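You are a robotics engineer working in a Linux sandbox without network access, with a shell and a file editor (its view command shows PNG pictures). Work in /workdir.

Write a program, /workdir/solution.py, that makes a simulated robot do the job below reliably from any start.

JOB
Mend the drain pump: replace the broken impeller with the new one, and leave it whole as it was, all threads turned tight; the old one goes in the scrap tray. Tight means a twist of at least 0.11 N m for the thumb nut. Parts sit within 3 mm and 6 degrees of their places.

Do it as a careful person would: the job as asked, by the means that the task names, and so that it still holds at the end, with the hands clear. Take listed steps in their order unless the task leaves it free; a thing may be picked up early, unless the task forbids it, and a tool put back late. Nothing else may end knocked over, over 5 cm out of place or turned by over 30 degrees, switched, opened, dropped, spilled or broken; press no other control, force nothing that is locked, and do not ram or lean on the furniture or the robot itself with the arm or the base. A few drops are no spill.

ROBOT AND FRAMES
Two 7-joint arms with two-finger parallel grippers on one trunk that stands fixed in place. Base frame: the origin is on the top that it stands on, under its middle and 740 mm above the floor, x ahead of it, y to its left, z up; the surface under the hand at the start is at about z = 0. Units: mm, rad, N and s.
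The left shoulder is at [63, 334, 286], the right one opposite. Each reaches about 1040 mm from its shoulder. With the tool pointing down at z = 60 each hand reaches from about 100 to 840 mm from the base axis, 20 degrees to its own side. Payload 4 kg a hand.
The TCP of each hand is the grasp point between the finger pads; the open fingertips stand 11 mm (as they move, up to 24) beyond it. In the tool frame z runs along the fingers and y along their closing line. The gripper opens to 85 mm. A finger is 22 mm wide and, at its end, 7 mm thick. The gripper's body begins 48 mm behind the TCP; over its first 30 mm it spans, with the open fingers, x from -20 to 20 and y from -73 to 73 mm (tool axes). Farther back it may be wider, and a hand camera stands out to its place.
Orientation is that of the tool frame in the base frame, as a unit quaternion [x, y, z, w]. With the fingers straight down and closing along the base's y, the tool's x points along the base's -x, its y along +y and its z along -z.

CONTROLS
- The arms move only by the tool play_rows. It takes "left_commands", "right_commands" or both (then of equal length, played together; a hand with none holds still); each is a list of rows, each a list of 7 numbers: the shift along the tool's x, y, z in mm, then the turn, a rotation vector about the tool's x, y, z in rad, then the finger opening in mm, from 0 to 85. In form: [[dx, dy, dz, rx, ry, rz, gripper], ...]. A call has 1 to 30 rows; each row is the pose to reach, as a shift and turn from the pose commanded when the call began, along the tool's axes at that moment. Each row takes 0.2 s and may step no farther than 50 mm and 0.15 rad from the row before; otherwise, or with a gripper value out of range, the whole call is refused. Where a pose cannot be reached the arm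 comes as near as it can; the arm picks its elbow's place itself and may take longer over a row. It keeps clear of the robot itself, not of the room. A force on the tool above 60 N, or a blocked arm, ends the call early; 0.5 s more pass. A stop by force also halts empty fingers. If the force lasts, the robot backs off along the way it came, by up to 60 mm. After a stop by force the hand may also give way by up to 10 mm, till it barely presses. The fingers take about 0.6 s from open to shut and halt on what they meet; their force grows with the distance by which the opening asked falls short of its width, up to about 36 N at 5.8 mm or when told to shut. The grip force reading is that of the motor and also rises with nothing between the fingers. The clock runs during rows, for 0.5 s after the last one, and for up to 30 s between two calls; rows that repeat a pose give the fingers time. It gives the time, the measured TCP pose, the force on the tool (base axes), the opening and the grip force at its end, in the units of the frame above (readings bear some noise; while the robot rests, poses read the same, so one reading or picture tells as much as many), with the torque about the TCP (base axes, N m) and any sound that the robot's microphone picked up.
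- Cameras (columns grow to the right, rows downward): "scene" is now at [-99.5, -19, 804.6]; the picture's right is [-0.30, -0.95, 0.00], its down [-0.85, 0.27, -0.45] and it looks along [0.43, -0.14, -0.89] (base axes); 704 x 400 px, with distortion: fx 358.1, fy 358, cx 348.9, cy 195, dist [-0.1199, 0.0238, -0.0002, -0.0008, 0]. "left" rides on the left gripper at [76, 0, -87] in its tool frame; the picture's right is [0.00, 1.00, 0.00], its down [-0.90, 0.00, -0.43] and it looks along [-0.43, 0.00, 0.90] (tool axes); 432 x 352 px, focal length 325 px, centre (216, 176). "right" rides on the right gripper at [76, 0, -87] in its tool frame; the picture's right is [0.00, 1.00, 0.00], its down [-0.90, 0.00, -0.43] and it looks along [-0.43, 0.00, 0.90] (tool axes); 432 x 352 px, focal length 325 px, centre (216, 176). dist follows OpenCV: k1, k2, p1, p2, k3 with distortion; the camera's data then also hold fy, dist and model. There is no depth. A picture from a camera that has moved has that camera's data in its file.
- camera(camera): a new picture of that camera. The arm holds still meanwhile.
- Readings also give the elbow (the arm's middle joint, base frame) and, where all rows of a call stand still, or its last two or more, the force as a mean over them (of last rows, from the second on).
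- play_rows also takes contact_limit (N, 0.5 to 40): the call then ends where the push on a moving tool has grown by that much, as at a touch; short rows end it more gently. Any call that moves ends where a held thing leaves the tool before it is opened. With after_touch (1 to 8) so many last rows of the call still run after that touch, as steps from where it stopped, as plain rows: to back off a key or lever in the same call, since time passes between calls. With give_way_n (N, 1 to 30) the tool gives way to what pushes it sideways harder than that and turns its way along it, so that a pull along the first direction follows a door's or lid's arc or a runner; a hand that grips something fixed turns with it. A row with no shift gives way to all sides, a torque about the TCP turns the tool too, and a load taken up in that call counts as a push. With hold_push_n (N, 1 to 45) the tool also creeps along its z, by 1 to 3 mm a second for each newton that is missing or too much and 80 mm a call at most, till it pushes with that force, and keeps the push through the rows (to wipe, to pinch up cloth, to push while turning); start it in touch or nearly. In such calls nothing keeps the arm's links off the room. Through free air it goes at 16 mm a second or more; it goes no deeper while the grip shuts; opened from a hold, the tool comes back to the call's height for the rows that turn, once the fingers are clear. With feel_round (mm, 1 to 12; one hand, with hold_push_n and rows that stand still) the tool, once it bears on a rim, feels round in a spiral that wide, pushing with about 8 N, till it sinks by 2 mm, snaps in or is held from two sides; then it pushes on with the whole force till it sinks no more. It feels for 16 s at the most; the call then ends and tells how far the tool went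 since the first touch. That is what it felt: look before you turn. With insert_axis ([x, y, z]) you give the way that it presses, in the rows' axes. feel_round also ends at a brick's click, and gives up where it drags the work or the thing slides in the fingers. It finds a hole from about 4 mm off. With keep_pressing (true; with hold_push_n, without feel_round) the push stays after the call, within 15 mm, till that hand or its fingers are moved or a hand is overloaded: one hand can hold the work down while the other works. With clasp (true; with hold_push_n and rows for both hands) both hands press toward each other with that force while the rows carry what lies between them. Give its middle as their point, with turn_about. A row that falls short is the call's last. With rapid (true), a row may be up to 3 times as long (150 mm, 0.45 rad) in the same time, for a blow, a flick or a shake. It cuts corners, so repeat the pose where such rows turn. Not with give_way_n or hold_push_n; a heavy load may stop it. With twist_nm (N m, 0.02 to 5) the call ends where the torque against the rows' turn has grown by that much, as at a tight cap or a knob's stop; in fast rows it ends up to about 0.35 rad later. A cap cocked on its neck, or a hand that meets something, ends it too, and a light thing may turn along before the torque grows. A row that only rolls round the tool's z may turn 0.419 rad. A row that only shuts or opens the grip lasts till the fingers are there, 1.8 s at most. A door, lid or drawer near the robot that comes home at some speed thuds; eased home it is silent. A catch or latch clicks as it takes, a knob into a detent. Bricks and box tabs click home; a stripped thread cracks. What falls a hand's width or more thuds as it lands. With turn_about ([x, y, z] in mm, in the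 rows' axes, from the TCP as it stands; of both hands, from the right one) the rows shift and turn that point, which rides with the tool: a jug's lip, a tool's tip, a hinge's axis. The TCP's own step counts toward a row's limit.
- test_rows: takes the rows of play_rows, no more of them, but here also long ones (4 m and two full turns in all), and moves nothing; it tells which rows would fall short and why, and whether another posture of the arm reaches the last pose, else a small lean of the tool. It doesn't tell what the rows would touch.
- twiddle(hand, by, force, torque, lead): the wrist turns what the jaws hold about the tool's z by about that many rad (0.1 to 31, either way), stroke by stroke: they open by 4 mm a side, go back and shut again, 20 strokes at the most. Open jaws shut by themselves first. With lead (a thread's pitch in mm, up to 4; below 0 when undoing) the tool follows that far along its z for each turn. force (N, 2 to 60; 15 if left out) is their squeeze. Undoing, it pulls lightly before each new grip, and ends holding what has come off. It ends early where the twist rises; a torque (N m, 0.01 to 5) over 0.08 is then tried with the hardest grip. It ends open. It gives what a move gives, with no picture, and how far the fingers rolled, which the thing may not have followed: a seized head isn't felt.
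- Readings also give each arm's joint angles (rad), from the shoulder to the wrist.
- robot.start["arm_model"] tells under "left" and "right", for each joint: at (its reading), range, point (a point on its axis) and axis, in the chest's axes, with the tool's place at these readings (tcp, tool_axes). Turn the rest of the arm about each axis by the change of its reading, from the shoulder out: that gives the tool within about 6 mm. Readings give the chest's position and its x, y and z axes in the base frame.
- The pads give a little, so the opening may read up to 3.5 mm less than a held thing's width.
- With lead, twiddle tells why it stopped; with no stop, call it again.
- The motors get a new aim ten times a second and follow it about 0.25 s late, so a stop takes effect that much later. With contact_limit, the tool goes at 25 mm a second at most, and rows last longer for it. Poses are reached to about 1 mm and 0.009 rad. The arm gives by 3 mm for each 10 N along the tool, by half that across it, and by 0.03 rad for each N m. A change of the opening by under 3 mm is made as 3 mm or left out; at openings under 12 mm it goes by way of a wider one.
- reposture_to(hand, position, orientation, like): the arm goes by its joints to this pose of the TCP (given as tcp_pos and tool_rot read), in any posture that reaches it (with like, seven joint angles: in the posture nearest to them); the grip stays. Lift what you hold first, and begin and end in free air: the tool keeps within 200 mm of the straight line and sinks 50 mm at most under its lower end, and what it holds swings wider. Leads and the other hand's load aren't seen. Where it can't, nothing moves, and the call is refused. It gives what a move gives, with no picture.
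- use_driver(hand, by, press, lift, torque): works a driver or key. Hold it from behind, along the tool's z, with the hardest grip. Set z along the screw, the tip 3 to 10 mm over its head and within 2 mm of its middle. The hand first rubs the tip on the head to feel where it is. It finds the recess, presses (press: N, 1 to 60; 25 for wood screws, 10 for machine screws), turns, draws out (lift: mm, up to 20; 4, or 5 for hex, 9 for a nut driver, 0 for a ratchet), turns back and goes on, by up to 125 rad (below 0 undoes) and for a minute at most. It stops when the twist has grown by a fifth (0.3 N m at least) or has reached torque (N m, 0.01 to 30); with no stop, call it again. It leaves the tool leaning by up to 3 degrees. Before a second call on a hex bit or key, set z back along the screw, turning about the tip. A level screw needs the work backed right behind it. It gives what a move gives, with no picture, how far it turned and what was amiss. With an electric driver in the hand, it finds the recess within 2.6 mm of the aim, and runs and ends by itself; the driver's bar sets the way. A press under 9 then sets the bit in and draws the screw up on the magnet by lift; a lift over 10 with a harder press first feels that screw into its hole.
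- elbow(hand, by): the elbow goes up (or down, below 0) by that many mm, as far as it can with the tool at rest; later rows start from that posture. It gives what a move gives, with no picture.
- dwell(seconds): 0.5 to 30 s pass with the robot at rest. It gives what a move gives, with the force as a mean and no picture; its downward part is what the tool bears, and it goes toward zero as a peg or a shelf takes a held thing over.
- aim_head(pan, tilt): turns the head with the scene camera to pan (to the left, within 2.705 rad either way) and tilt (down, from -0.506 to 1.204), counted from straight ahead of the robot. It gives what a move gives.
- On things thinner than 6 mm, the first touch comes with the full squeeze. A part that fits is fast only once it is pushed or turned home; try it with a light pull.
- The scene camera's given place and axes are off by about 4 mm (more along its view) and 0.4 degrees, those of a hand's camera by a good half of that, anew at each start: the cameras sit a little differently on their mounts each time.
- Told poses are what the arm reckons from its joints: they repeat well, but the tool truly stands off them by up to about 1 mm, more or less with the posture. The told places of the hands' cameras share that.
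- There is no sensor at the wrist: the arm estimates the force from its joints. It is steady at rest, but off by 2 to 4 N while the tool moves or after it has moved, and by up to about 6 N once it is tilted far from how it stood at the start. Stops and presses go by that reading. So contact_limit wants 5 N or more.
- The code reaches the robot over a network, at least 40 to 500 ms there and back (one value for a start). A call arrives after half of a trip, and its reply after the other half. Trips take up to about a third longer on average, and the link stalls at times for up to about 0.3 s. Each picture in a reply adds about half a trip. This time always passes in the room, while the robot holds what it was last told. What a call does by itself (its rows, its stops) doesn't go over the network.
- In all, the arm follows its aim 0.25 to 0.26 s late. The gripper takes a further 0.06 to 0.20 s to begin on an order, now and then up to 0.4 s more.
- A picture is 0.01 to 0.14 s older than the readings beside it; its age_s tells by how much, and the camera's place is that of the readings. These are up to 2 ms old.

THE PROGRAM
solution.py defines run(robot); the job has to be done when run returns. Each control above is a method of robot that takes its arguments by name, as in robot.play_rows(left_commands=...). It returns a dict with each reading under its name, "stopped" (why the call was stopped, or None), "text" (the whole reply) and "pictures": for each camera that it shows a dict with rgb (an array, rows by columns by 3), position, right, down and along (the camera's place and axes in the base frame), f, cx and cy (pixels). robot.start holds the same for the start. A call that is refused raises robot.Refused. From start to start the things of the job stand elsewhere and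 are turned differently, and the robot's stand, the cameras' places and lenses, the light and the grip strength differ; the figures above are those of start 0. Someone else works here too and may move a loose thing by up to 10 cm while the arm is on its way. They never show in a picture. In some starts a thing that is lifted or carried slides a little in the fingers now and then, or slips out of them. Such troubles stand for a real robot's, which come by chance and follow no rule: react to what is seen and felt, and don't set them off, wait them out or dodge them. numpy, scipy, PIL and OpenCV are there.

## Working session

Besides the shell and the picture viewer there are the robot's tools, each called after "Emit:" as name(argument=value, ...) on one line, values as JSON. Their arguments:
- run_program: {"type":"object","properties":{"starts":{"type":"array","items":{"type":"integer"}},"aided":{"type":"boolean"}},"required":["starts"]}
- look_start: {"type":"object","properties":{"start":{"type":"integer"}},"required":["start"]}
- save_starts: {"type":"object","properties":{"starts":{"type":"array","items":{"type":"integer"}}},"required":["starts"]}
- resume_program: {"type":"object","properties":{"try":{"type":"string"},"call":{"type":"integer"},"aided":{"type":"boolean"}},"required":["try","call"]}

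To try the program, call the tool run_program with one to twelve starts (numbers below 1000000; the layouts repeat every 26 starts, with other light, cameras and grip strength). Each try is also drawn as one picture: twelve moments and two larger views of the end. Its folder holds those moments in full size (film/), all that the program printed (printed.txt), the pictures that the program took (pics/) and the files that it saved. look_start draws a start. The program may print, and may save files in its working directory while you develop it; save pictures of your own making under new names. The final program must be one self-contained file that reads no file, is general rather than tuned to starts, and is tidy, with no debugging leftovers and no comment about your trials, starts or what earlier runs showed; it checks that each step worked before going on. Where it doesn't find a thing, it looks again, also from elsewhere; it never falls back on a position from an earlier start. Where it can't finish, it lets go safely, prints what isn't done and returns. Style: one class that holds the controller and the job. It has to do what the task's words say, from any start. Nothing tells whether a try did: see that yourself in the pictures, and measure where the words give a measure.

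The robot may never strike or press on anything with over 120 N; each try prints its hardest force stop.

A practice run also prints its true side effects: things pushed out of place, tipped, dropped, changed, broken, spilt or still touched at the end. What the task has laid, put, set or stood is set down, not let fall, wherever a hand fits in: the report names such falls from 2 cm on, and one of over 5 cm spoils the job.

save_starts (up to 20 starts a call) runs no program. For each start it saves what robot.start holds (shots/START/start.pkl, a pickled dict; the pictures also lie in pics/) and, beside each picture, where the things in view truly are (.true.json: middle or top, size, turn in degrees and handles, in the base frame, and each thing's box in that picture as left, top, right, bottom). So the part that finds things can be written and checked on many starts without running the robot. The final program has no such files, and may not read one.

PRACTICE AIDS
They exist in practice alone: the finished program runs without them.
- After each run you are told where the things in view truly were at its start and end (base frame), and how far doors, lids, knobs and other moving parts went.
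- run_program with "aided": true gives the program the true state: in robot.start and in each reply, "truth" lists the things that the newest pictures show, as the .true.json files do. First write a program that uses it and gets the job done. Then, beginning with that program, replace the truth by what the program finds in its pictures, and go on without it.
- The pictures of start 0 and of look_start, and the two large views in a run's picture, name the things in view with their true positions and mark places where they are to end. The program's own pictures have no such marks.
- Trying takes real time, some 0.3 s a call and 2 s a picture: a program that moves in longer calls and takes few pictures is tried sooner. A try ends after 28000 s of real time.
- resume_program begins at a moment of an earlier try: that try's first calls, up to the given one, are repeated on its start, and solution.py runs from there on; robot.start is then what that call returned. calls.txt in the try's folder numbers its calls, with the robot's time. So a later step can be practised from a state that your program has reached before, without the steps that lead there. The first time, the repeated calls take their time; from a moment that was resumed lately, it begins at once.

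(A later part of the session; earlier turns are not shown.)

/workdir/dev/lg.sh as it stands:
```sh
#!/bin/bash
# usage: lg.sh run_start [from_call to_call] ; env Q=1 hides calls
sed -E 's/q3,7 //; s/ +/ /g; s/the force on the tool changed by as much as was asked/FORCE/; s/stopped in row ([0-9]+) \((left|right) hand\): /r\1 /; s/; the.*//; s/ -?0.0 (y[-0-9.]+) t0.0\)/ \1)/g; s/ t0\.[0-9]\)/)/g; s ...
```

Emit:
run_program(starts=[12,11,3,18,30,58,88,118,146,176,190,232], aided=true)

```text
start 12: the program ran to its end; ended at 1368 s after 531 calls; force stops 0; side effects: none; picture: runs/021_start12/film.png
truly, at the start (base frame, mm): new impeller middle [-1.0, -495.0, 11.0], turned -75.0 degrees; pump chamber middle [160.0, -200.0, 76.0], turned -90.0 degrees; inlet cover middle [175.0, -200.0, 108.0], turned -90.0 degrees; thumb nut middle [210.0, -200.0, 104.0], turned -90.0 degrees; thumb nut middle [139.0, -155.0, 104.0], turned -90.0 degrees; thumb nut middle [139.0, -245.0, 104.0], turned -90.0 degrees; scrap tray top [133.0, 17.0, 4.0], turned -126.0 degrees; leaflet middle [352.0, -227.0, 133.0], turned -85.0 degrees
truly, at the end (base frame, mm): new impeller middle [161.0, -199.0, 74.0], turned 29.0 degrees; pump chamber middle [160.0, -199.0, 76.0], turned -90.0 degrees; inlet cover middle [175.0, -199.0, 108.0], turned -90.0 degrees; thumb nut middle [211.0, -199.0, 104.0], turned 13.0 degrees; thumb nut middle [140.0, -153.0, 104.0], turned 16.0 degrees; thumb nut middle [139.0, -244.0, 104.0], turned -64.0 degrees; broken impeller middle [133.0, 18.0, 15.0], turned -96.0 degrees; scrap tray top [133.0, 17.0, 4.0], turned -126.0 degrees; pump motor middle [161.0, -199.0, 55.0], turned -90.0 degrees; leaflet middle [352.0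, -227.0, 133.0], turned -85.0 degrees; scrap tray middle [133.0, 17.0, 13.0], turned -126.0 degrees
The pump is mended.

start 11: the program ran to its end; ended at 1323 s after 530 calls; force stops 0; side effects: none; picture: runs/021_start11/film.png
truly, at the start (base frame, mm): new impeller middle [-1.0, 209.0, 11.0], turned 62.0 degrees; pump chamber middle [113.0, 170.0, 76.0], turned -135.0 degrees; inlet cover middle [123.0, 159.0, 108.0], turned -135.0 degrees; thumb nut middle [149.0, 134.0, 104.0], turned -135.0 degrees; thumb nut middle [130.0, 217.0, 104.0], turned -135.0 degrees; thumb nut middle [66.0, 153.0, 104.0], turned -135.0 degrees; scrap tray top [298.0, 389.0, 4.0], turned -107.0 degrees; leaflet middle [369.0, 75.0, 133.0], turned -147.0 degrees; scrap tray middle [298.0, 389.0, 13.0], turned -107.0 degrees; pump motor middle [113.0, 170.0, 55.0], turned -135.0 degrees
truly, at the end (base frame, mm): new impeller middle [114.0, 171.0, 74.0], turned 45.0 degrees; pump chamber middle [113.0, 172.0, 76.0], turned -135.0 degrees; inlet cover middle [123.0, 161.0, 108.0], turned -136.0 degrees; thumb nut middle [149.0, 135.0, 104.0], turned 34.0 degrees; thumb nut middle [131.0, 218.0, 104.0], turned -96.0 degrees; thumb nut middle [67.0, 154.0, 104.0], turned -109.0 degrees; scrap tray top [299.0, 389.0, 4.0], turned -107.0 degrees; pump motor middle [114.0, 171.0, 55.0], turned -135.0 degrees; leaflet middle [369.0, 75.0, 133.0], turned -147.0 degrees; scrap tray middle [299.0, 389.0, 13.0], turned -107.0 degrees
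The inlet cover slipped from the fingers.
The pump is mended.

start 3: the program ran to its end; ended at 1272 s after 464 calls; force stops 0; side effects: none; picture: runs/021_start3/film.png
truly, at the start (base frame, mm): new impeller middle [6.0, -242.0, 11.0], turned 15.0 degrees; pump chamber middle [160.0, -100.0, 76.0], turned -90.0 degrees; inlet cover middle [174.0, -100.0, 108.0], turned -90.0 degrees; thumb nut middle [210.0, -100.0, 104.0], turned -90.0 degrees; thumb nut middle [139.0, -55.0, 104.0], turned -90.0 degrees; thumb nut middle [139.0, -145.0, 104.0], turned -90.0 degrees; scrap tray top [5.0, 134.0, 4.0], turned -67.0 degrees; leaflet middle [415.0, -221.0, 133.0], turned -102.0 degrees
truly, at the end (base frame, mm): new impeller middle [161.0, -100.0, 74.0], turned 90.0 degrees; pump chamber middle [161.0, -100.0, 76.0], turned -89.0 degrees; inlet cover middle [175.0, -100.0, 108.0], turned -90.0 degrees; thumb nut middle [211.0, -100.0, 104.0], turned 27.0 degrees; thumb nut middle [139.0, -55.0, 104.0], turned 18.0 degrees; thumb nut middle [140.0, -145.0, 104.0], turned -27.0 degrees; broken impeller middle [7.0, 134.0, 15.0], turned 171.0 degrees; scrap tray top [5.0, 134.0, 4.0], turned -67.0 degrees; pump motor middle [161.0, -100.0, 55.0], turned -89.0 degrees; scrap tray middle [5.0, 134.0, 13.0], turned -67.0 degrees; leaflet middle [415.0, -221.0, 133.0], turned -102.0 degrees
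The pump is mended.

start 18: the program ran to its end; ended at 1491 s after 541 calls; force stops 1, the hardest at 60 N; side effects: none; picture: runs/021_start18/film.png
truly, at the start (base frame, mm): new impeller middle [33.0, 238.0, 11.0], turned 147.0 degrees; pump chamber middle [184.0, 241.0, 76.0], turned -135.0 degrees; inlet cover middle [194.0, 230.0, 108.0], turned -135.0 degrees; thumb nut middle [219.0, 205.0, 104.0], turned -135.0 degrees; thumb nut middle [201.0, 287.0, 104.0], turned -135.0 degrees; thumb nut middle [137.0, 223.0, 104.0], turned -135.0 degrees; scrap tray top [240.0, 509.0, 4.0], turned -100.0 degrees; leaflet middle [456.0, 148.0, 133.0], turned -123.0 degrees; scrap tray middle [240.0, 509.0, 13.0], turned -100.0 degrees; pump motor middle [184.0, 240.0, 55.0], turned -135.0 degrees
truly, at the end (base frame, mm): pump chamber middle [183.0, 241.0, 76.0], turned -135.0 degrees; inlet cover middle [193.0, 230.0, 108.0], turned -136.0 degrees; thumb nut middle [219.0, 205.0, 104.0], turned -1.0 degrees; thumb nut middle [201.0, 287.0, 104.0], turned -23.0 degrees; thumb nut middle [136.0, 224.0, 104.0], turned -118.0 degrees; broken impeller middle [242.0, 509.0, 15.0], turned -71.0 degrees; scrap tray top [240.0, 509.0, 4.0], turned -100.0 degrees; pump motor middle [183.0, 241.0, 55.0], turned -135.0 degrees; scrap tray middle [240.0, 509.0, 13.0], turned -100.0 degrees; leaflet middle [456.0, 148.0, 133.0], turned -123.0 degrees
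The thumb nut 3 slipped from the fingers.
The new impeller slipped from the fingers.
The pump is mended.

start 30: the program ran to its end; ended at 1299 s after 480 calls; force stops 0; side effects: none; picture: runs/021_start30/film.png
truly, at the start (base frame, mm): new impeller middle [81.0, 70.0, 11.0], turned -22.0 degrees; pump chamber middle [184.0, 241.0, 76.0], turned -135.0 degrees; inlet cover middle [194.0, 230.0, 108.0], turned -135.0 degrees; thumb nut middle [219.0, 205.0, 104.0], turned -135.0 degrees; thumb nut middle [201.0, 287.0, 104.0], turned -135.0 degrees; thumb nut middle [137.0, 223.0, 104.0], turned -135.0 degrees; scrap tray top [342.0, 353.0, 4.0], turned -139.0 degrees; leaflet middle [327.0, 82.0, 133.0], turned -137.0 degrees; scrap tray middle [342.0, 353.0, 13.0], turned -139.0 degrees; pump motor middle [184.0, 240.0, 55.0], turned -135.0 degrees
truly, at the end (base frame, mm): pump chamber middle [184.0, 240.0, 76.0], turned -134.0 degrees; inlet cover middle [194.0, 229.0, 108.0], turned -135.0 degrees; thumb nut middle [220.0, 204.0, 104.0], turned 18.0 degrees; thumb nut middle [201.0, 286.0, 104.0], turned -25.0 degrees; thumb nut middle [138.0, 222.0, 104.0], turned -5.0 degrees; broken impeller middle [344.0, 352.0, 15.0], turned -109.0 degrees; pump motor middle [184.0, 239.0, 55.0], turned -134.0 degrees; scrap tray middle [342.0, 353.0, 13.0], turned -139.0 degrees; leaflet middle [328.0, 81.0, 133.0], turned -136.0 degrees
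The pump is mended.

start 58: the program ran to its end; ended at 1319 s after 493 calls; force stops 0; side effects: none; picture: runs/021_start58/film.png
truly, at the start (base frame, mm): new impeller middle [237.0, -364.0, 11.0], turned 176.0 degrees; pump chamber middle [184.0, -241.0, 76.0], turned -45.0 degrees; inlet cover middle [194.0, -230.0, 108.0], turned -45.0 degrees; thumb nut middle [219.0, -205.0, 104.0], turned -45.0 degrees; thumb nut middle [137.0, -223.0, 104.0], turned -45.0 degrees; thumb nut middle [201.0, -287.0, 104.0], turned -45.0 degrees; scrap tray top [58.0, -126.0, 4.0], turned 138.0 degrees; leaflet middle [433.0, -79.0, 133.0], turned -47.0 degrees; pump motor middle [184.0, -240.0, 55.0], turned -45.0 degrees
truly, at the end (base frame, mm): new impeller middle [185.0, -241.0, 74.0], turned 135.0 degrees; pump chamber middle [185.0, -241.0, 76.0], turned -45.0 degrees; inlet cover middle [196.0, -232.0, 108.0], turned -45.0 degrees; thumb nut middle [221.0, -206.0, 104.0], turned 54.0 degrees; thumb nut middle [139.0, -224.0, 104.0], turned 23.0 degrees; thumb nut middle [202.0, -288.0, 104.0], turned 26.0 degrees; broken impeller middle [58.0, -127.0, 15.0], turned -72.0 degrees; scrap tray top [58.0, -126.0, 4.0], turned 138.0 degrees; pump motor middle [185.0, -241.0, 55.0], turned -45.0 degrees; scrap tray middle [58.0, -126.0, 13.0], turned 138.0 degrees; leaflet middle [433.0, -79.0, 133.0], turned -47.0 degrees
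The pump is mended.

start 88: the program ran to its end; ended at 1330 s after 521 calls; force stops 0; side effects: none; picture: runs/021_start88/film.png
truly, at the start (base frame, mm): new impeller middle [-4.0, 156.0, 11.0], turned -130.0 degrees; pump chamber middle [184.0, 241.0, 76.0], turned -135.0 degrees; inlet cover middle [194.0, 230.0, 108.0], turned -135.0 degrees; thumb nut middle [219.0, 205.0, 104.0], turned -135.0 degrees; thumb nut middle [201.0, 287.0, 104.0], turned -135.0 degrees; thumb nut middle [137.0, 223.0, 104.0], turned -135.0 degrees; leaflet middle [439.0, 32.0, 133.0], turned -143.0 degrees; pump motor middle [184.0, 240.0, 55.0], turned -135.0 degrees; scrap tray middle [199.0, 509.0, 13.0], turned -136.0 degrees
truly, at the end (base frame, mm): pump chamber middle [184.0, 241.0, 76.0], turned -137.0 degrees; inlet cover middle [193.0, 230.0, 108.0], turned -137.0 degrees; thumb nut middle [218.0, 204.0, 104.0], turned -26.0 degrees; thumb nut middle [203.0, 287.0, 104.0], turned -33.0 degrees; thumb nut middle [137.0, 225.0, 104.0], turned -46.0 degrees; broken impeller middle [199.0, 511.0, 15.0], turned -46.0 degrees; scrap tray top [199.0, 509.0, 4.0], turned -136.0 degrees; pump motor middle [184.0, 240.0, 55.0], turned -137.0 degrees; scrap tray middle [199.0, 509.0, 13.0], turned -136.0 degrees; leaflet middle [439.0, 32.0, 133.0], turned -143.0 degrees
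The new impeller slipped from the fingers.
The pump is mended.

start 118: the program ran to its end; ended at 1395 s after 543 calls; force stops 0; side effects: none; picture: runs/021_start118/film.png
truly, at the start (base frame, mm): new impeller middle [90.0, 85.0, 11.0], turned 114.0 degrees; pump chamber middle [184.0, 241.0, 76.0], turned -135.0 degrees; inlet cover middle [194.0, 230.0, 108.0], turned -135.0 degrees; thumb nut middle [219.0, 205.0, 104.0], turned -135.0 degrees; thumb nut middle [201.0, 287.0, 104.0], turned -135.0 degrees; thumb nut middle [137.0, 223.0, 104.0], turned -135.0 degrees; scrap tray top [270.0, 520.0, 4.0], turned -166.0 degrees; leaflet middle [443.0, 89.0, 133.0], turned -143.0 degrees; scrap tray middle [270.0, 520.0, 13.0], turned -166.0 degrees; pump motor middle [184.0, 240.0, 55.0], turned -135.0 degrees
truly, at the end (base frame, mm): new impeller middle [184.0, 242.0, 74.0], turned 105.0 degrees; pump chamber middle [184.0, 242.0, 76.0], turned -135.0 degrees; inlet cover middle [194.0, 231.0, 108.0], turned -135.0 degrees; thumb nut middle [220.0, 206.0, 104.0], turned -27.0 degrees; thumb nut middle [201.0, 289.0, 104.0], turned -29.0 degrees; thumb nut middle [137.0, 224.0, 104.0], turned -20.0 degrees; broken impeller middle [270.0, 520.0, 15.0], turned -76.0 degrees; scrap tray top [270.0, 520.0, 4.0], turned -166.0 degrees; pump motor middle [184.0, 242.0, 55.0], turned -135.0 degrees; leaflet middle [443.0, 89.0, 133.0], turned -143.0 degrees; scrap tray middle [270.0, 520.0, 13.0], turned -166.0 degrees
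The pump is mended.

start 146: the program ran to its end; ended at 1428 s after 479 calls; force stops 0; side effects: none; picture: runs/021_start146/film.png
truly, at the start (base frame, mm): new impeller middle [42.0, -148.0, 11.0], turned -130.0 degrees; pump chamber middle [160.0, -100.0, 76.0], turned -90.0 degrees; inlet cover middle [174.0, -100.0, 108.0], turned -90.0 degrees; thumb nut middle [210.0, -100.0, 104.0], turned -90.0 degrees; thumb nut middle [139.0, -55.0, 104.0], turned -90.0 degrees; thumb nut middle [139.0, -145.0, 104.0], turned -90.0 degrees; scrap tray top [105.0, 185.0, 4.0], turned -69.0 degrees; leaflet middle [381.0, -217.0, 133.0], turned -80.0 degrees
truly, at the end (base frame, mm): new impeller middle [161.0, -101.0, 74.0], turned -91.0 degrees; pump chamber middle [161.0, -100.0, 76.0], turned -91.0 degrees; inlet cover middle [175.0, -101.0, 108.0], turned -91.0 degrees; thumb nut middle [211.0, -102.0, 104.0], turned 4.0 degrees; thumb nut middle [141.0, -55.0, 104.0], turned 6.0 degrees; thumb nut middle [140.0, -146.0, 104.0], turned -16.0 degrees; broken impeller middle [102.0, 179.0, 15.0], turned -161.0 degrees; scrap tray top [105.0, 185.0, 4.0], turned -69.0 degrees; pump motor middle [161.0, -101.0, 55.0], turned -91.0 degrees; leaflet middle [381.0, -217.0, 133.0], turned -80.0 degrees; scrap tray middle [105.0, 185.0, 13.0], turned -69.0 degrees
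The pump chamber slipped from the fingers.
The pump is mended.

start 176: the program ran to its end; ended at 1267 s after 487 calls; force stops 0; side effects: none; picture: runs/021_start176/film.png
truly, at the start (base frame, mm): new impeller middle [243.0, 328.0, 11.0], turned 114.0 degrees; pump chamber middle [90.0, 150.0, 76.0], turned 90.0 degrees; inlet cover middle [76.0, 150.0, 108.0], turned 90.0 degrees; thumb nut middle [40.0, 150.0, 104.0], turned 90.0 degrees; thumb nut middle [111.0, 105.0, 104.0], turned 90.0 degrees; thumb nut middle [111.0, 195.0, 104.0], turned 90.0 degrees; scrap tray top [172.0, -115.0, 4.0], turned 120.0 degrees; pump motor middle [90.0, 150.0, 55.0], turned 90.0 degrees; scrap tray middle [172.0, -115.0, 13.0], turned 120.0 degrees
truly, at the end (base frame, mm): new impeller middle [91.0, 151.0, 74.0], turned 151.0 degrees; pump chamber middle [91.0, 152.0, 76.0], turned 91.0 degrees; inlet cover middle [76.0, 151.0, 108.0], turned 90.0 degrees; thumb nut middle [41.0, 150.0, 104.0], turned -154.0 degrees; thumb nut middle [113.0, 106.0, 104.0], turned -145.0 degrees; thumb nut middle [111.0, 197.0, 104.0], turned -165.0 degrees; broken impeller middle [171.0, -114.0, 15.0], turned 15.0 degrees; scrap tray top [172.0, -115.0, 4.0], turned 120.0 degrees; pump motor middle [91.0, 151.0, 55.0], turned 91.0 degrees; scrap tray middle [172.0, -115.0, 13.0], turned 120.0 degrees; leaflet middle [-184.0, 186.0, 133.0], turned 82.0 degrees
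The thumb nut 1 slipped from the fingers.
The pump is mended.

start 190: the program ran to its end; ended at 1426 s after 562 calls; force stops 0; side effects: none; picture: runs/021_start190/film.png
truly, at the start (base frame, mm): new impeller middle [144.0, 55.0, 11.0], turned 129.0 degrees; pump chamber middle [160.0, 200.0, 76.0], turned -90.0 degrees; inlet cover middle [174.0, 200.0, 108.0], turned -90.0 degrees; thumb nut middle [210.0, 200.0, 104.0], turned -90.0 degrees; thumb nut middle [139.0, 245.0, 104.0], turned -90.0 degrees; thumb nut middle [139.0, 155.0, 104.0], turned -90.0 degrees; leaflet middle [464.0, 173.0, 133.0], turned -73.0 degrees; pump motor middle [160.0, 200.0, 55.0], turned -90.0 degrees; scrap tray middle [206.0, 479.0, 13.0], turned -112.0 degrees
truly, at the end (base frame, mm): new impeller middle [163.0, 200.0, 74.0], turned 90.0 degrees; pump chamber middle [162.0, 200.0, 76.0], turned -90.0 degrees; inlet cover middle [178.0, 200.0, 108.0], turned -90.0 degrees; thumb nut middle [213.0, 201.0, 104.0], turned 63.0 degrees; thumb nut middle [142.0, 246.0, 104.0], turned 46.0 degrees; thumb nut middle [142.0, 155.0, 104.0], turned -13.0 degrees; broken impeller middle [209.0, 481.0, 15.0], turned -22.0 degrees; scrap tray top [206.0, 479.0, 4.0], turned -112.0 degrees; pump motor middle [163.0, 200.0, 55.0], turned -90.0 degrees; leaflet middle [464.0, 173.0, 133.0], turned -73.0 degrees; scrap tray middle [206.0, 479.0, 13.0], turned -112.0 degrees
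The pump is mended.

start 232: the program ran to its end; ended at 1303 s after 523 calls; force stops 0; side effects: none; picture: runs/021_start232/film.png
truly, at the start (base frame, mm): new impeller middle [97.0, 150.0, 11.0], turned 132.0 degrees; pump chamber middle [184.0, 241.0, 76.0], turned -135.0 degrees; inlet cover middle [194.0, 230.0, 108.0], turned -135.0 degrees; thumb nut middle [219.0, 205.0, 104.0], turned -135.0 degrees; thumb nut middle [201.0, 287.0, 104.0], turned -135.0 degrees; thumb nut middle [137.0, 223.0, 104.0], turned -135.0 degrees; scrap tray top [348.0, 440.0, 4.0], turned -134.0 degrees; leaflet middle [412.0, 79.0, 133.0], turned -130.0 degrees; scrap tray middle [348.0, 440.0, 13.0], turned -134.0 degrees; pump motor middle [184.0, 240.0, 55.0], turned -135.0 degrees
truly, at the end (base frame, mm): pump chamber middle [185.0, 242.0, 76.0], turned -136.0 degrees; inlet cover middle [195.0, 231.0, 108.0], turned -136.0 degrees; thumb nut middle [220.0, 206.0, 104.0], turned 89.0 degrees; thumb nut middle [203.0, 288.0, 104.0], turned -27.0 degrees; thumb nut middle [138.0, 225.0, 104.0], turned -1.0 degrees; broken impeller middle [348.0, 434.0, 15.0], turned -104.0 degrees; scrap tray top [349.0, 440.0, 4.0], turned -134.0 degrees; pump motor middle [185.0, 241.0, 55.0], turned -136.0 degrees; scrap tray middle [349.0, 440.0, 13.0], turned -134.0 degrees; leaflet middle [412.0, 79.0, 133.0], turned -130.0 degrees
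The pump is mended.
```

```bash
cd /workdir; W=230 dev/lg.sh 021_start18 | grep -v " test " | grep -B10 -A22 "> recover" | cut -c1-230; grep -n "STOP" runs/021_start18/log.txt | grep -v "changed by as much\|torque" | cut -c1-300
```

```text
 #174 t583 n15 (137.6 223.7 132.0 y-98.8) F [0.4 0.0 4.2] w20.7 -0.2 -0.1 E129,-51,593 
 #175 t586 n9 (137.6 223.6 132.2 y-164.5) F [0.1 0.1 1.6] w28.1 0.1 -1.1 E85,-47,595 
 spin = 
 rec pump (185.0 240.3 y-45.0) true (184.0 241.0 y-45.0) 0.76
 #177 t588 n1 (137.7 223.6 132.2 y-164.4) F [0.2 0.2 1.8] w20.7 0.1 -1.1 E85,-47,595 
 #178 t590 n4 cl7 (137.3 223.7 147.7 y-164.4) F [-1.6 0.4 3.3] w20.7 0.1 -1.1 E85,-52,601 
 rec pump (185.0 240.6 y-45.1) true (184.0 241.0 y-45.0) 0.77
 #180 t591 n1 (137.2 222.7 169.2 y-164.4) F [0.2 0.5 1.5] w20.7 0.1 -1.1 E84,-59,608 
> lay nut 3 t591
 #182 t597 n7 (118.6 69.7 158.7 y-164.5) F [0.2 1.6 2.4] w0.0 0.1 -1.1 E72,-165,673 STOP r5 the held thing left the tool
> recover t597
 #183 t600 n6 (118.7 69.4 213.8 y-164.4) F [-1.1 0.2 1.7] w30.8 0.1 -1.1 E69,-196,684 
 > find nut 3 t600
 #185 t602 n3 (118.4 69.7 199.3 y-150.2) F [1.0 -0.2 3.1] w85.1 0.1 -0.9 E77,-189,682 
 lies_in_tray = False 
 rec nut 3 (124.2 116.2 y0.3) true (123.0 117.0 y61.0) 0.03 0.59
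> remove inlet cover t602
 #188 t605 n7 (184.2 241.4 185.9 y-104.8) F [-0.7 -0.1 1.8] w46.0 -0.1 -0.1 E135,-54,595 
 rec pump (184.8 240.7 y-45.0) true (184.0 241.0 y-45.0) 0.74
 #190 t608 n8 cl8 (184.4 240.6 130.6 y-105.0) F [-1.4 -0.1 3.6] w46.0 -0.1 -0.1 E139,-37,579 
 #191 t610 n1 (184.4 240.6 130.5 y-105.0) F [-1.1 -0.6 3.6] w29.9 -0.1 -0.1 E139,-39,579 
 #192 t612 n7 cl7 (184.0 240.7 157.8 y-105.0) F [-1.3 -0.3 1.6] w29.9 -0.1 -0.1 E137,-47,587 
 rec pump (185.1 240.8 y-44.9) true (184.0 241.0 y-45.0) 0.71
 #194 t614 n1 (184.8 240.9 179.8 y-105.0) F [-2.0 0.5 1.1] w29.9 -0.1 -0.1 E137,-52,593 
> lay inlet cover t614
 #196 t623 n15 (27.4 125.3 95.4 y-90.4) F [0.3 0.4 3.4] w29.9 -0.2 -0.2 E77,-88,629 
 hold inlet cover (0.4 0.0 40.2 y-60.0) at (28.4 124.8 55.3 y-30.4) true (27.5 125.2 54.0 y-30.0) 0.71 0.70 0.39 0.54 0.27 0.31 0.73 0.56 0.55 0.42 0.32 0.52 0.53 0.53 0.38 0.30
 #198 t628 n15 cl5 (29.6 125.3 40.5 y-89.8) F [-0.7 0.0 4.9] w29.9 -0.2 -0.2 E75,-55,604 STOP r15 FORCE
 lower = 0.20 
 > put inlet cover table t628
 #199 t631 n6 (28.8 124.6 95.5 y-89.8) F [-2.2 0.2 3.7] w46.0 -0.2 -0.2 E78,-88,630 
> remove pump chamber t631
 #201 t634 n10 (184.1 241.8 155.7 y-89.8) F [0.1 -1.3 2.9] w68.1 -0.2 0.1 E156,-47,583 
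--
 > put new impeller table t803
 #278 t805 n6 (222.4 -46.4 77.2 y165.0 t21.7) F [-2.8 0.3 2.8] w54.1 0.5 -0.3 E176,-122,633 
> pick new impeller t805
 #280 t807 n4 (196.4 -39.6 78.1 y165.1) F [-1.3 -0.1 2.3] w54.1 0.6 -0.8 E60,-131,655 
 rec new impeller (197.1 -39.7 y45.1) true (196.0 -39.0 y-75.0) 0.53
 #282 t811 n8 cl8 (196.3 -39.4 22.9 y165.1) F [-0.7 -0.2 3.0] w54.1 0.4 -0.7 E94,-86,627 
 #283 t812 n1 (196.1 -39.2 23.4 y165.1) F [-1.4 -1.2 2.2] w40.5 0.4 -0.7 E95,-86,627 
 #284 t814 n2 (196.5 -39.9 77.9 y165.1) F [-1.8 1.3 1.5] w40.5 0.6 -0.8 E61,-129,655 
> install new impeller t814
 #286 t816 n11 (201.9 -4.0 174.5 y169.0) F [0.6 -0.2 1.7] w0.0 0.8 -1.0 E36,-186,680 STOP r4 the held thing left the tool
> recover t816
 #287 t819 n6 (202.0 -4.0 229.4 y169.0) F [-0.9 0.1 -0.4] w54.1 0.8 -1.1 E38,-226,693 
 > find new impeller t819
 #289 t822 n7 (201.9 -4.0 199.6 y-149.9) F [0.3 -1.6 3.7] w85.1 0.7 -0.4 E50,-211,689 
 lies_in_tray = False 
 rec new impeller (196.8 -41.3 y-14.7) true (197.0 -41.0 y-75.0) 0.02 0.46 0.09 0.05 0.07 0.13
> pick new impeller t822
 #292 t828 n15 (196.1 -39.8 79.3 y-74.6) F [-0.6 0.7 1.9] w54.1 0.4 1.1 E95,-152,665 
 rec new impeller (197.6 -41.0 y-14.9) true (197.0 -41.0 y-75.0) 0.60
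 #294 t831 n8 cl8 (196.6 -41.4 22.5 y-75.0) F [-1.1 1.1 1.3] w54.1 0.2 1.1 E133,-104,632 
 #295 t833 n1 cl8 (196.5 -41.3 22.6 y-75.0) F [-1.6 1.6 2.1] w54.1 0.2 1.1 E133,-104,632 
 #296 t835 n1 (196.4 -41.3 23.8 y-74.8) F [-1.8 -1.0 5.0] w40.0 0.2 1.1 E132,-104,633 STOP r1 the force on the tool passed its limit at 60 N (the reading stops so far: 1, the hardest at 60 N
 #297 t836 n2 (196.4 -41.0 78.6 y-74.8) F [-0.5 -0.2 1.3] w40.0 0.3 1.0 E98,-153,664 stops so far: 1, the hardest at 60 N
> install new impeller t836
 #299 t839 n11 (185.2 240.8 160.2 y-104.3) F [0.3 0.2 1.4] w40.0 0.5 0.2 E60,-26,577 stops so far: 1, the hardest at 60 N
 hold new impeller (-0.2 0.1 26.2 y-59.9) at (185.2 240.3 134.0 y-44.4) true (184.0 241.0 134.0 y-104.0) 0.44 0.54 0.29 0.53 0.17 0.33 0.54 0.52 0.54 0.28 0.36 0.54 0.51 0.38 0.31 0.35
 rec pump (184.5 240.7 y-44.0) true (184.0 241.0 y-44.0) 0.84
 > enter new impeller (0.0 0.0 64.0 y-0.0) t839
 #301 t843 n6 cl8 (183.7 239.9 112.8 y-103.8) F [-2.1 -0.8 3.6] w40.0 0.5 0.2 E55,-13,561 stops so far: 1, the hardest at 60 N
 hold new impeller (-0.2 0.1 30.8 y-59.9) at (184.8 239.8 82.6 y-43.9) true (184.0 240.0 82.0 y-104.0) 0.44 0.55 0.27 0.55 0.19 0.33 0.55 0.28 0.55 0.32 0.32 0.55 0.54 0.38 0.32 0.34
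 rec pump (184.8 240.6 y-44.1) true (184.0 241.0 y-44.0) 0.85
 #303 t846 n3 (184.2 241.3 111.3 y-103.8) F [-1.4 1.4 2.7] w40.0 0.5 0.2 E56,-11,561 stops so far: 1, the hardest at 60 N
 #304 t848 n6 cl6 (183.8 240.8 101.2 y-103.8) F [0.2 -0.5 -2.3] w40.0 0.5 0.2 E56,-7,557 STOP r5 FORCE
232:      #182 t597 play r n7  (118.6 69.7 158.7 y-164.5 t0.0) F [0.2 1.6 2.4] Mz-0.03 w0.0 q3,7 0.1 -1.1 E72,-165,673 STOP stopped in row 5 (right hand): the held thing left the tool; the commanded pose is now the heard: thud
404:      #286 t816 play r n11  (201.9 -4.0 174.5 y169.0 t0.3) F [ 0.6 -0.2  1.7] Mz0.02 w0.0 q3,7 0.8 -1.0 E36,-186,680 STOP stopped in row 4 (right hand): the held thing left the tool; the commanded pose is now the heard: thud
421:      #296 t835 play r n1  (196.4 -41.3 23.8 y-74.8 t0.2) F [-1.8 -1.0  5.0] Mz-0.09 w40.0 q3,7 0.2 1.1 E132,-104,633 STOP stopped in row 1 (right hand): the force on the tool passed its limit at 60 N (the reading stops so far: 1, the hardest at 60 N
```

View /workdir/runs/021_start18/film.png

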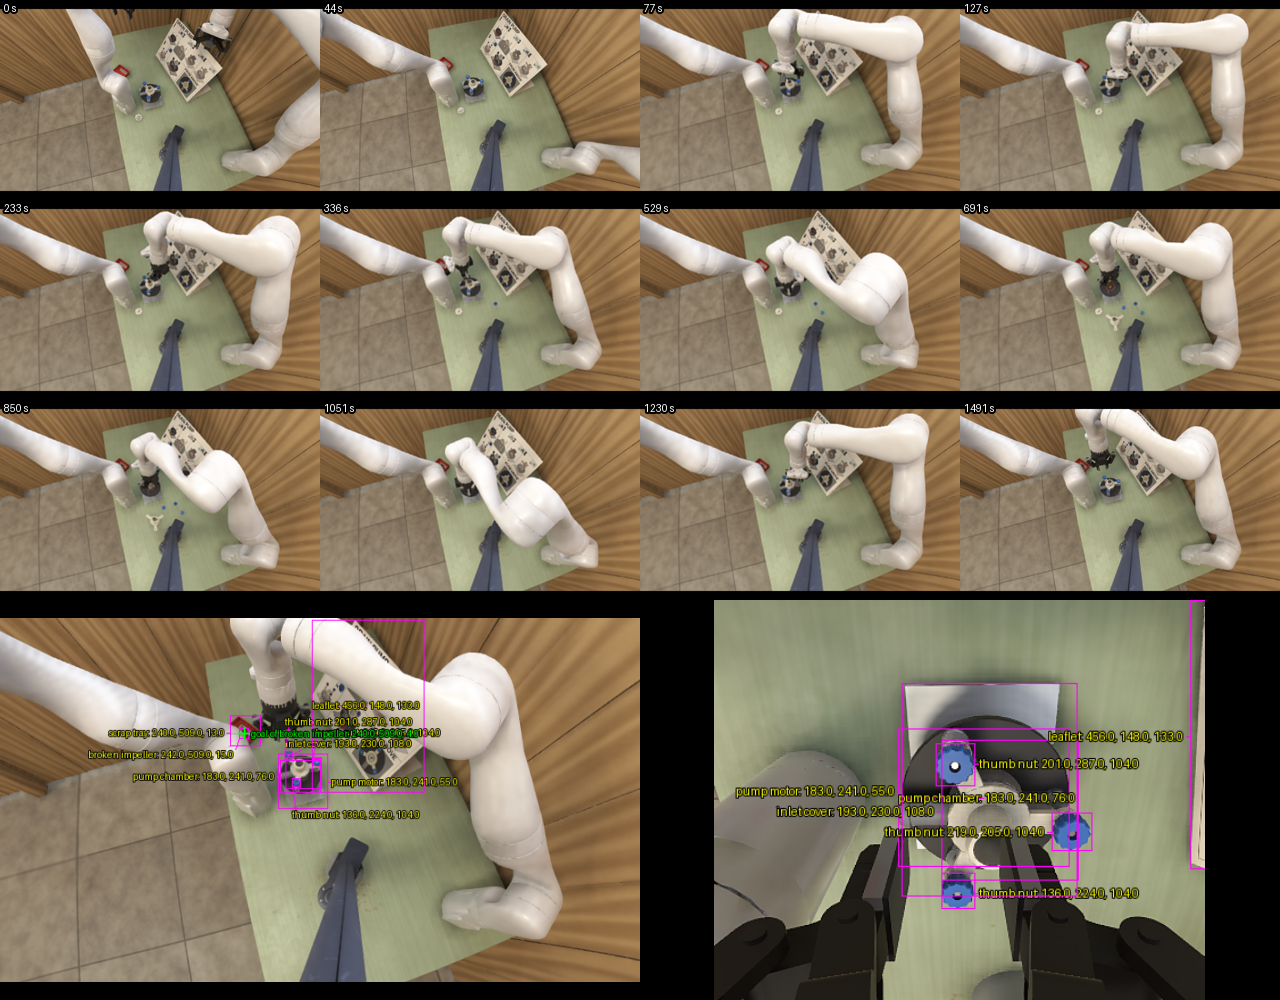

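```bash
cd /workdir; for s in 11 88 146 176; do echo "=== $s"; W=200 dev/lg.sh 021_start$s | grep -v " test " | grep -B4 -A12 "> recover" ; done
```

```text
=== 11
 #198 t577 n1 (113.7 169.7 129.4 y-90.6) F [0.6 -1.6 1.4] w28.8 -0.2 -0.0 E124,-85,622 
 #199 t579 n7 cl7 (113.3 169.4 155.6 y-90.6) F [0.1 -3.5 -0.9] w28.8 -0.2 -0.0 E123,-97,631 
 rec pump (114.2 169.5 y-45.6) true (114.0 170.0 y-46.0) 0.70
 #201 t580 n1 (113.6 169.6 166.6 y-90.6) F [-0.5 -1.6 -0.2] w0.0 -0.2 -0.0 E121,-101,634 STOP r1 the held thing left the tool
> recover t580
 #202 t583 n6 (113.6 168.4 220.8 y-90.6) F [-1.1 -0.6 0.1] w46.4 -0.2 -0.0 E119,-123,648 
 > inspect inlet cover t583
 rec pump (114.1 169.1 y-45.5) true (114.0 170.0 y-46.0) 0.74
 rise_of = 1.34 0.73
> remove inlet cover t583
 #205 t585 n2 (112.8 170.2 184.9 y-90.6) F [-0.3 -2.5 0.8] w46.4 -0.2 -0.0 E121,-109,639 
 rec pump (114.5 169.2 y-45.6) true (114.0 170.0 y-46.0) 0.75
 #207 t588 n8 cl8 (114.0 169.9 129.2 y-90.6) F [-0.4 -2.2 2.6] w46.4 -0.2 -0.0 E125,-85,623 
 #208 t590 n1 (113.9 169.9 129.2 y-90.6) F [-0.3 -2.3 2.5] w28.8 -0.2 -0.0 E125,-85,623 
 #209 t592 n7 cl7 (114.3 170.0 156.9 y-90.6) F [-0.4 -1.7 -0.3] w28.8 -0.2 -0.0 E122,-99,631 
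 rec pump (114.4 169.5 y-45.6) true (114.0 170.0 y-46.0) 0.71
 #211 t593 n1 (114.3 170.0 178.4 y-90.6) F [-0.8 -1.1 0.5] w28.8 -0.2 -0.0 E122,-108,637 
=== 88
 #266 t722 n8 cl8 (-3.0 157.0 22.5 y-99.8) F [-0.8 -0.6 -2.2] w54.0 0.0 -0.3 E28,-32,580 
 #267 t723 n1 cl8 (-3.9 156.2 23.6 y-99.8) F [-1.2 -0.6 -1.3] w54.0 0.0 -0.3 E27,-33,582 
 #268 t724 n1 (-3.9 156.6 24.0 y-100.1) F [-0.6 -0.5 -1.7] w40.4 0.0 -0.3 E25,-34,582 
 #269 t726 n2 (-3.5 156.3 78.9 y-100.1) F [0.1 0.2 -3.2] w3.6 0.0 -0.3 E31,-65,611 STOP r2 the held thing left the tool
> recover t726
 #270 t728 n6 (-3.6 155.7 134.1 y-100.2) F [0.4 -0.5 -3.1] w54.4 -0.0 -0.3 E36,-94,632 
 > find new impeller t728
 #272 t730 n4 (-3.3 157.3 199.8 y-89.8) F [-0.6 -0.8 -2.6] w85.2 -0.1 -0.2 E45,-120,650 
 lies_in_tray = False 
 rec new impeller (2.2 155.9 y20.2) true (2.0 154.0 y-40.0) 0.50
> pick new impeller t730
 #275 t732 n5 (1.3 155.5 78.6 y-99.7) F [-0.4 0.2 -1.4] w54.4 -0.0 -0.3 E35,-64,610 
 rec new impeller (2.1 155.7 y20.2) true (2.0 154.0 y-40.0) 0.48 0.48 0.08 0.07
 #277 t735 n8 cl8 (3.0 155.5 22.7 y-99.7) F [-1.4 -0.9 -1.3] w54.4 -0.0 -0.3 E32,-33,581 
 #278 t736 n1 cl8 (1.0 155.8 23.9 y-100.2) F [-0.6 0.6 -1.4] w54.4 0.0 -0.3 E27,-33,582 
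 #279 t738 n1 (1.2 155.9 24.9 y-100.2) F [-0.2 1.0 -0.4] w40.0 0.0 -0.3 E27,-33,582 
 #280 t739 n2 (1.2 155.0 79.5 y-100.2) F [0.9 0.1 -3.2] w40.0 0.0 -0.3 E32,-64,611 
=== 146
 #232 t749 n1 (195.7 -266.1 39.6 y119.8) F [1.9 1.9 0.3] w52.0 0.1 -0.2 E125,-12,522 
 #233 t751 n2 (196.0 -266.5 94.5 y119.8) F [4.7 -0.1 -0.8] w52.0 0.1 -0.2 E122,4,545 
> install pump chamber t751
 #235 t752 n11 (195.8 -265.5 103.4 y119.8) F [1.5 -0.9 -0.4] w0.0 0.1 -0.2 E121,8,549 STOP r1 the held thing left the tool
> recover t752
 #236 t755 n6 (195.4 -264.9 159.2 y119.8) F [3.6 0.1 -2.4] w68.0 0.1 -0.2 E119,24,568 
 > find pump chamber t755
 #238 t758 n6 (196.4 -266.1 199.1 y90.2) F [0.5 1.8 0.3] w85.2 -0.0 0.2 E135,36,576 
 lies_in_tray = False 
 rec pump chamber (199.8 -267.0 y-19.0) true (200.0 -268.0 y-19.0) 0.63
> pick pump chamber t758
 #241 t762 n7 (199.1 -267.8 95.0 y115.5) F [0.4 1.0 0.5] w68.0 0.1 -0.2 E127,4,543 
 rec pump chamber (199.9 -267.5 y-19.0) true (200.0 -268.0 y-19.0) 0.64
 #243 t766 n8 cl8 (200.4 -268.7 39.0 y116.5) F [0.8 -1.4 1.4] w68.0 0.1 -0.2 E129,-12,519 
 #244 t767 n1 cl8 (200.4 -269.1 40.4 y116.0) F [1.8 0.5 -1.3] w68.0 0.1 -0.2 E132,-13,517 
 #245 t769 n1 (200.3 -269.2 40.3 y116.0) F [1.9 0.6 -1.2] w52.0 0.1 -0.2 E132,-14,518 
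 #246 t771 n2 (200.5 -268.8 95.5 y116.0) F [1.7 -2.4 -2.5] w52.0 0.1 -0.2 E129,3,541 
=== 176
> lay nut 1 t220
 #73 t226 n9 (254.6 66.6 84.3 y-118.2) F [0.7 -0.4 1.7] w20.7 -0.1 -0.1 E180,-124,632 
 hold nut 1 (0.6 -0.3 29.7 y91.8) at (254.4 65.5 54.5 y150.1) true (255.0 66.0 55.0 y-102.0) 0.51 0.51 0.43 0.42 0.25 0.42 0.49 0.42 0.42 0.24 0.41 0.47 0.40 0.39 0.26 0.35
 #75 t228 n15 cl5 (254.4 65.7 70.5 y-118.2) F [1.4 -0.2 1.0] w0.0 -0.1 -0.1 E185,-116,626 STOP r4 the held thing left the tool
> recover t228
 #76 t230 n6 (254.4 65.7 125.6 y-118.2) F [1.1 -0.1 2.0] w30.9 -0.1 -0.1 E169,-148,648 
 > find nut 1 t230
 #78 t231 n3 (254.1 66.6 199.8 y-120.0) F [0.6 0.5 0.3] w85.3 -0.1 -0.1 E149,-183,670 
 lies_in_tray = False 
 rec nut 1 (254.4 65.8 y149.9) true (255.0 67.0 y-103.0) 0.63
> remove nut 2 t231
 #81 t233 n5 (110.5 104.6 179.6 y-105.1) F [0.8 0.3 1.3] w30.9 -0.2 -0.2 E113,-155,665 
 rec pump (89.4 149.7 y179.8) true (90.0 150.0 y180.0) 0.76
 #83 t236 n8 cl8 (110.7 105.5 123.9 y-105.2) F [-0.1 -1.0 3.1] w30.9 -0.2 -0.3 E118,-124,647 
 > spin nut 2 7.30 t236
 free_rolls = [-2.46,2.15] 
 #86 t240 n14 (111.2 105.6 123.9 y131.3) F [0.7 -0.7 1.4] w27.5 0.4 -2.0 E30,-113,644 
```

```bash
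cd /workdir; grep -h -A40 "> pick new" runs/02[01]_start*/log.txt | grep -B1 -E " n1  \(.* w(39|40)\." | grep "play" | sed -E 's/.*\(([-0-9.]+) ([-0-9.]+) ([-0-9.]+) y.* t([0-9.]+)\) F \[(.*)\] .* w([0-9.]+) .*/z\3 t\4 F[\5] w\6/' | paste - - | sed -E 's/ +/ /g' | head -50; echo; for s in runs/021_start*; do echo "$s $(grep -c 'back_out = True' $s/log.txt) backouts; $(grep -c 'travel failed' $s/log.txt) tf; $(grep -c '> find' $s/log.txt) finds; $(grep -c '> stow' $s/log.txt) stows; $(grep -c 'out of reach' $s/log.txt) oor;  $(grep -c 'heard' $s/log.txt) heard; $(grep 'lies_in_tray = True' -c $s/log.txt) intray; $(grep END $s/log.txt)"; done; grep -h "heard" runs/02[01]_start*/log.txt | sed 's/.*heard/heard/' | sort | uniq -c
```

```text
z23.3 t0.5 F[ 0.7 -0.2 0.9] w40.7	z26.0 t22.0 F[-1.6 -0.7 1.7] w40.0
z24.6 t0.3 F[0.3 0.5 1.4] w40.0	z98.3 t0.2 F[ 1.2 -0.2 -4.8] w40.0
z98.3 t0.2 F[-1.2 0.0 -4.4] w40.0	z94.6 t0.2 F[ 0.4 -1.0 -4.1] w40.0
z23.7 t0.2 F[-0.4 -2.5 0.7] w39.9	z24.4 t0.3 F[-0.5 -1.8 -2.4] w39.9
z97.8 t0.2 F[ 0.1 0.4 -5.0] w39.9	z89.2 t0.2 F[1.0 1.0 3.2] w39.9
z26.5 t22.3 F[-1.6 0.2 1.6] w40.0	z24.6 t0.1 F[-1.3 0.0 0.6] w40.0
z105.0 t0.5 F[ 0.4 -0.3 -0.6] w40.0	z24.0 t0.5 F[1.6 1.2 0.0] w40.0
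z24.1 t0.4 F[-0.9 2.0 1.6] w40.0	z24.8 t8.3 F[2.3 0.3 1.6] w40.0
z24.5 t0.2 F[1.8 0.2 3.8] w40.0	z99.3 t0.3 F[ 2.4 -0.5 -3.7] w40.0
z100.1 t0.3 F[ 3.5 -0.4 -4.0] w40.0	z88.5 t0.4 F[2.4 3.3 4.9] w40.0
z22.7 t0.3 F[0.1 0.2 0.6] w40.8	z25.0 t7.7 F[ 1.5 -0.5 0.5] w40.0
z22.6 t0.4 F[ 0.9 -0.2 0.3] w40.8	z23.8 t0.1 F[ 0.6 -3.1 1.4] w40.0
z92.6 t0.3 F[ 1.7 -3.4 -8.2] w40.0	z91.5 t0.3 F[ 0.4 -2.8 3.2] w40.0
z23.5 t0.3 F[ 0.3 -2.1 -0.5] w40.6	z96.8 t0.3 F[ 1.1 -0.4 -3.2] w40.6
z96.4 t0.3 F[ 1.1 0.5 -3.7] w40.6	z92.1 t0.3 F[ 0.6 -0.6 -3.6] w40.6
z25.2 t15.0 F[-0.6 -0.1 -2.1] w39.9	z24.7 t0.5 F[-0.7 -1.4 3.8] w39.9
z23.2 t0.4 F[ 2.9 -0.1 -0.4] w40.8	z22.6 t0.3 F[1.3 1.6 2.0] w40.8
z26.3 t22.0 F[-1.4 0.0 3.4] w40.0	z23.4 t0.3 F[-1.4 -1.2 2.2] w40.5
z23.8 t0.2 F[-1.8 -1.0 5.0] w40.0	z104.0 t0.5 F[ 1.1 1.6 -3.3] w40.0
z104.1 t0.5 F[-1.3 1.4 -1.5] w40.0	z23.0 t0.4 F[0.0 0.0 0.9] w40.7
z97.5 t0.0 F[ 1.7 1.4 -8.8] w40.7	z95.0 t0.3 F[ 1.7 2.3 -5.0] w40.7
z88.0 t0.3 F[ 1.2 -0.8 4.5] w40.7	z23.6 t0.4 F[ 1.9 -1.8 -0.2] w40.8
z100.6 t0.4 F[ 0.5 -1.8 -4.1] w40.8	z96.8 t0.4 F[ 1.4 -1.1 -4.7] w40.8
z26.5 t29.3 F[0.6 1.2 1.5] w40.0	z24.4 t0.4 F[-1.2 1.5 4.0] w40.0
z99.4 t0.3 F[ 0.1 -1.3 -2.2] w40.0	z99.1 t0.3 F[-0.2 -0.8 -2.0] w40.0
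z98.4 t0.3 F[-0.4 0.3 -5.5] w40.0	z23.9 t0.0 F[-0.9 0.1 1.7] w40.1
z24.3 t7.9 F[0.3 0.7 0.2] w40.0	z24.6 t0.0 F[1.3 0.1 0.5] w40.0
z100.2 t0.2 F[ 0.4 -3.3 -6.0] w40.0	z99.6 t0.1 F[ 0.3 -0.3 -4.4] w40.0
z88.9 t0.2 F[-1.4 -0.1 4.3] w40.0	z24.0 t0.2 F[-0.6 -0.5 -1.7] w40.4
z24.9 t0.5 F[-0.2 1.0 -0.4] w40.0	z100.6 t0.4 F[-0.6 1.5 -7.5] w40.0
z90.2 t0.5 F[ -0.5 0.4 -10.0] w40.0	z89.8 t0.5 F[-0.3 -2.5 -2.4] w40.0

runs/021_start11 0 backouts; 1 tf; 0 finds; 2 stows; 0 oor;  0 heard; 1 intray; END t1323 calls 530 pics 90 real 4492
runs/021_start118 0 backouts; 0 tf; 0 finds; 4 stows; 0 oor;  0 heard; 1 intray; END t1395 calls 543 pics 89 real 4573
runs/021_start12 0 backouts; 0 tf; 0 finds; 4 stows; 0 oor;  0 heard; 1 intray; END t1368 calls 531 pics 92 real 4505
runs/021_start146 0 backouts; 0 tf; 1 finds; 2 stows; 0 oor;  0 heard; 1 intray; END t1427 calls 479 pics 84 real 4499
runs/021_start176 0 backouts; 0 tf; 1 finds; 2 stows; 0 oor;  0 heard; 1 intray; END t1266 calls 487 pics 84 real 4261
runs/021_start18 0 backouts; 1 tf; 2 finds; 4 stows; 0 oor;  2 heard; 1 intray; END t1491 calls 541 pics 87 real 4652
runs/021_start190 0 backouts; 0 tf; 0 finds; 4 stows; 0 oor;  0 heard; 1 intray; END t1426 calls 562 pics 97 real 4728
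runs/021_start232 2 backouts; 6 tf; 0 finds; 2 stows; 3 oor;  0 heard; 1 intray; END t1303 calls 523 pics 83 real 4354
runs/021_start3 0 backouts; 1 tf; 0 finds; 2 stows; 0 oor;  0 heard; 1 intray; END t1272 calls 464 pics 80 real 4101
runs/021_start30 0 backouts; 0 tf; 0 finds; 2 stows; 0 oor;  0 heard; 1 intray; END t1298 calls 480 pics 80 real 4364
runs/021_start58 0 backouts; 0 tf; 0 finds; 2 stows; 0 oor;  0 heard; 1 intray; END t1319 calls 493 pics 83 real 4362
runs/021_start88 0 backouts; 0 tf; 1 finds; 4 stows; 0 oor;  0 heard; 1 intray; END t1330 calls 521 pics 84 real 4427
      2 heard: thud
```

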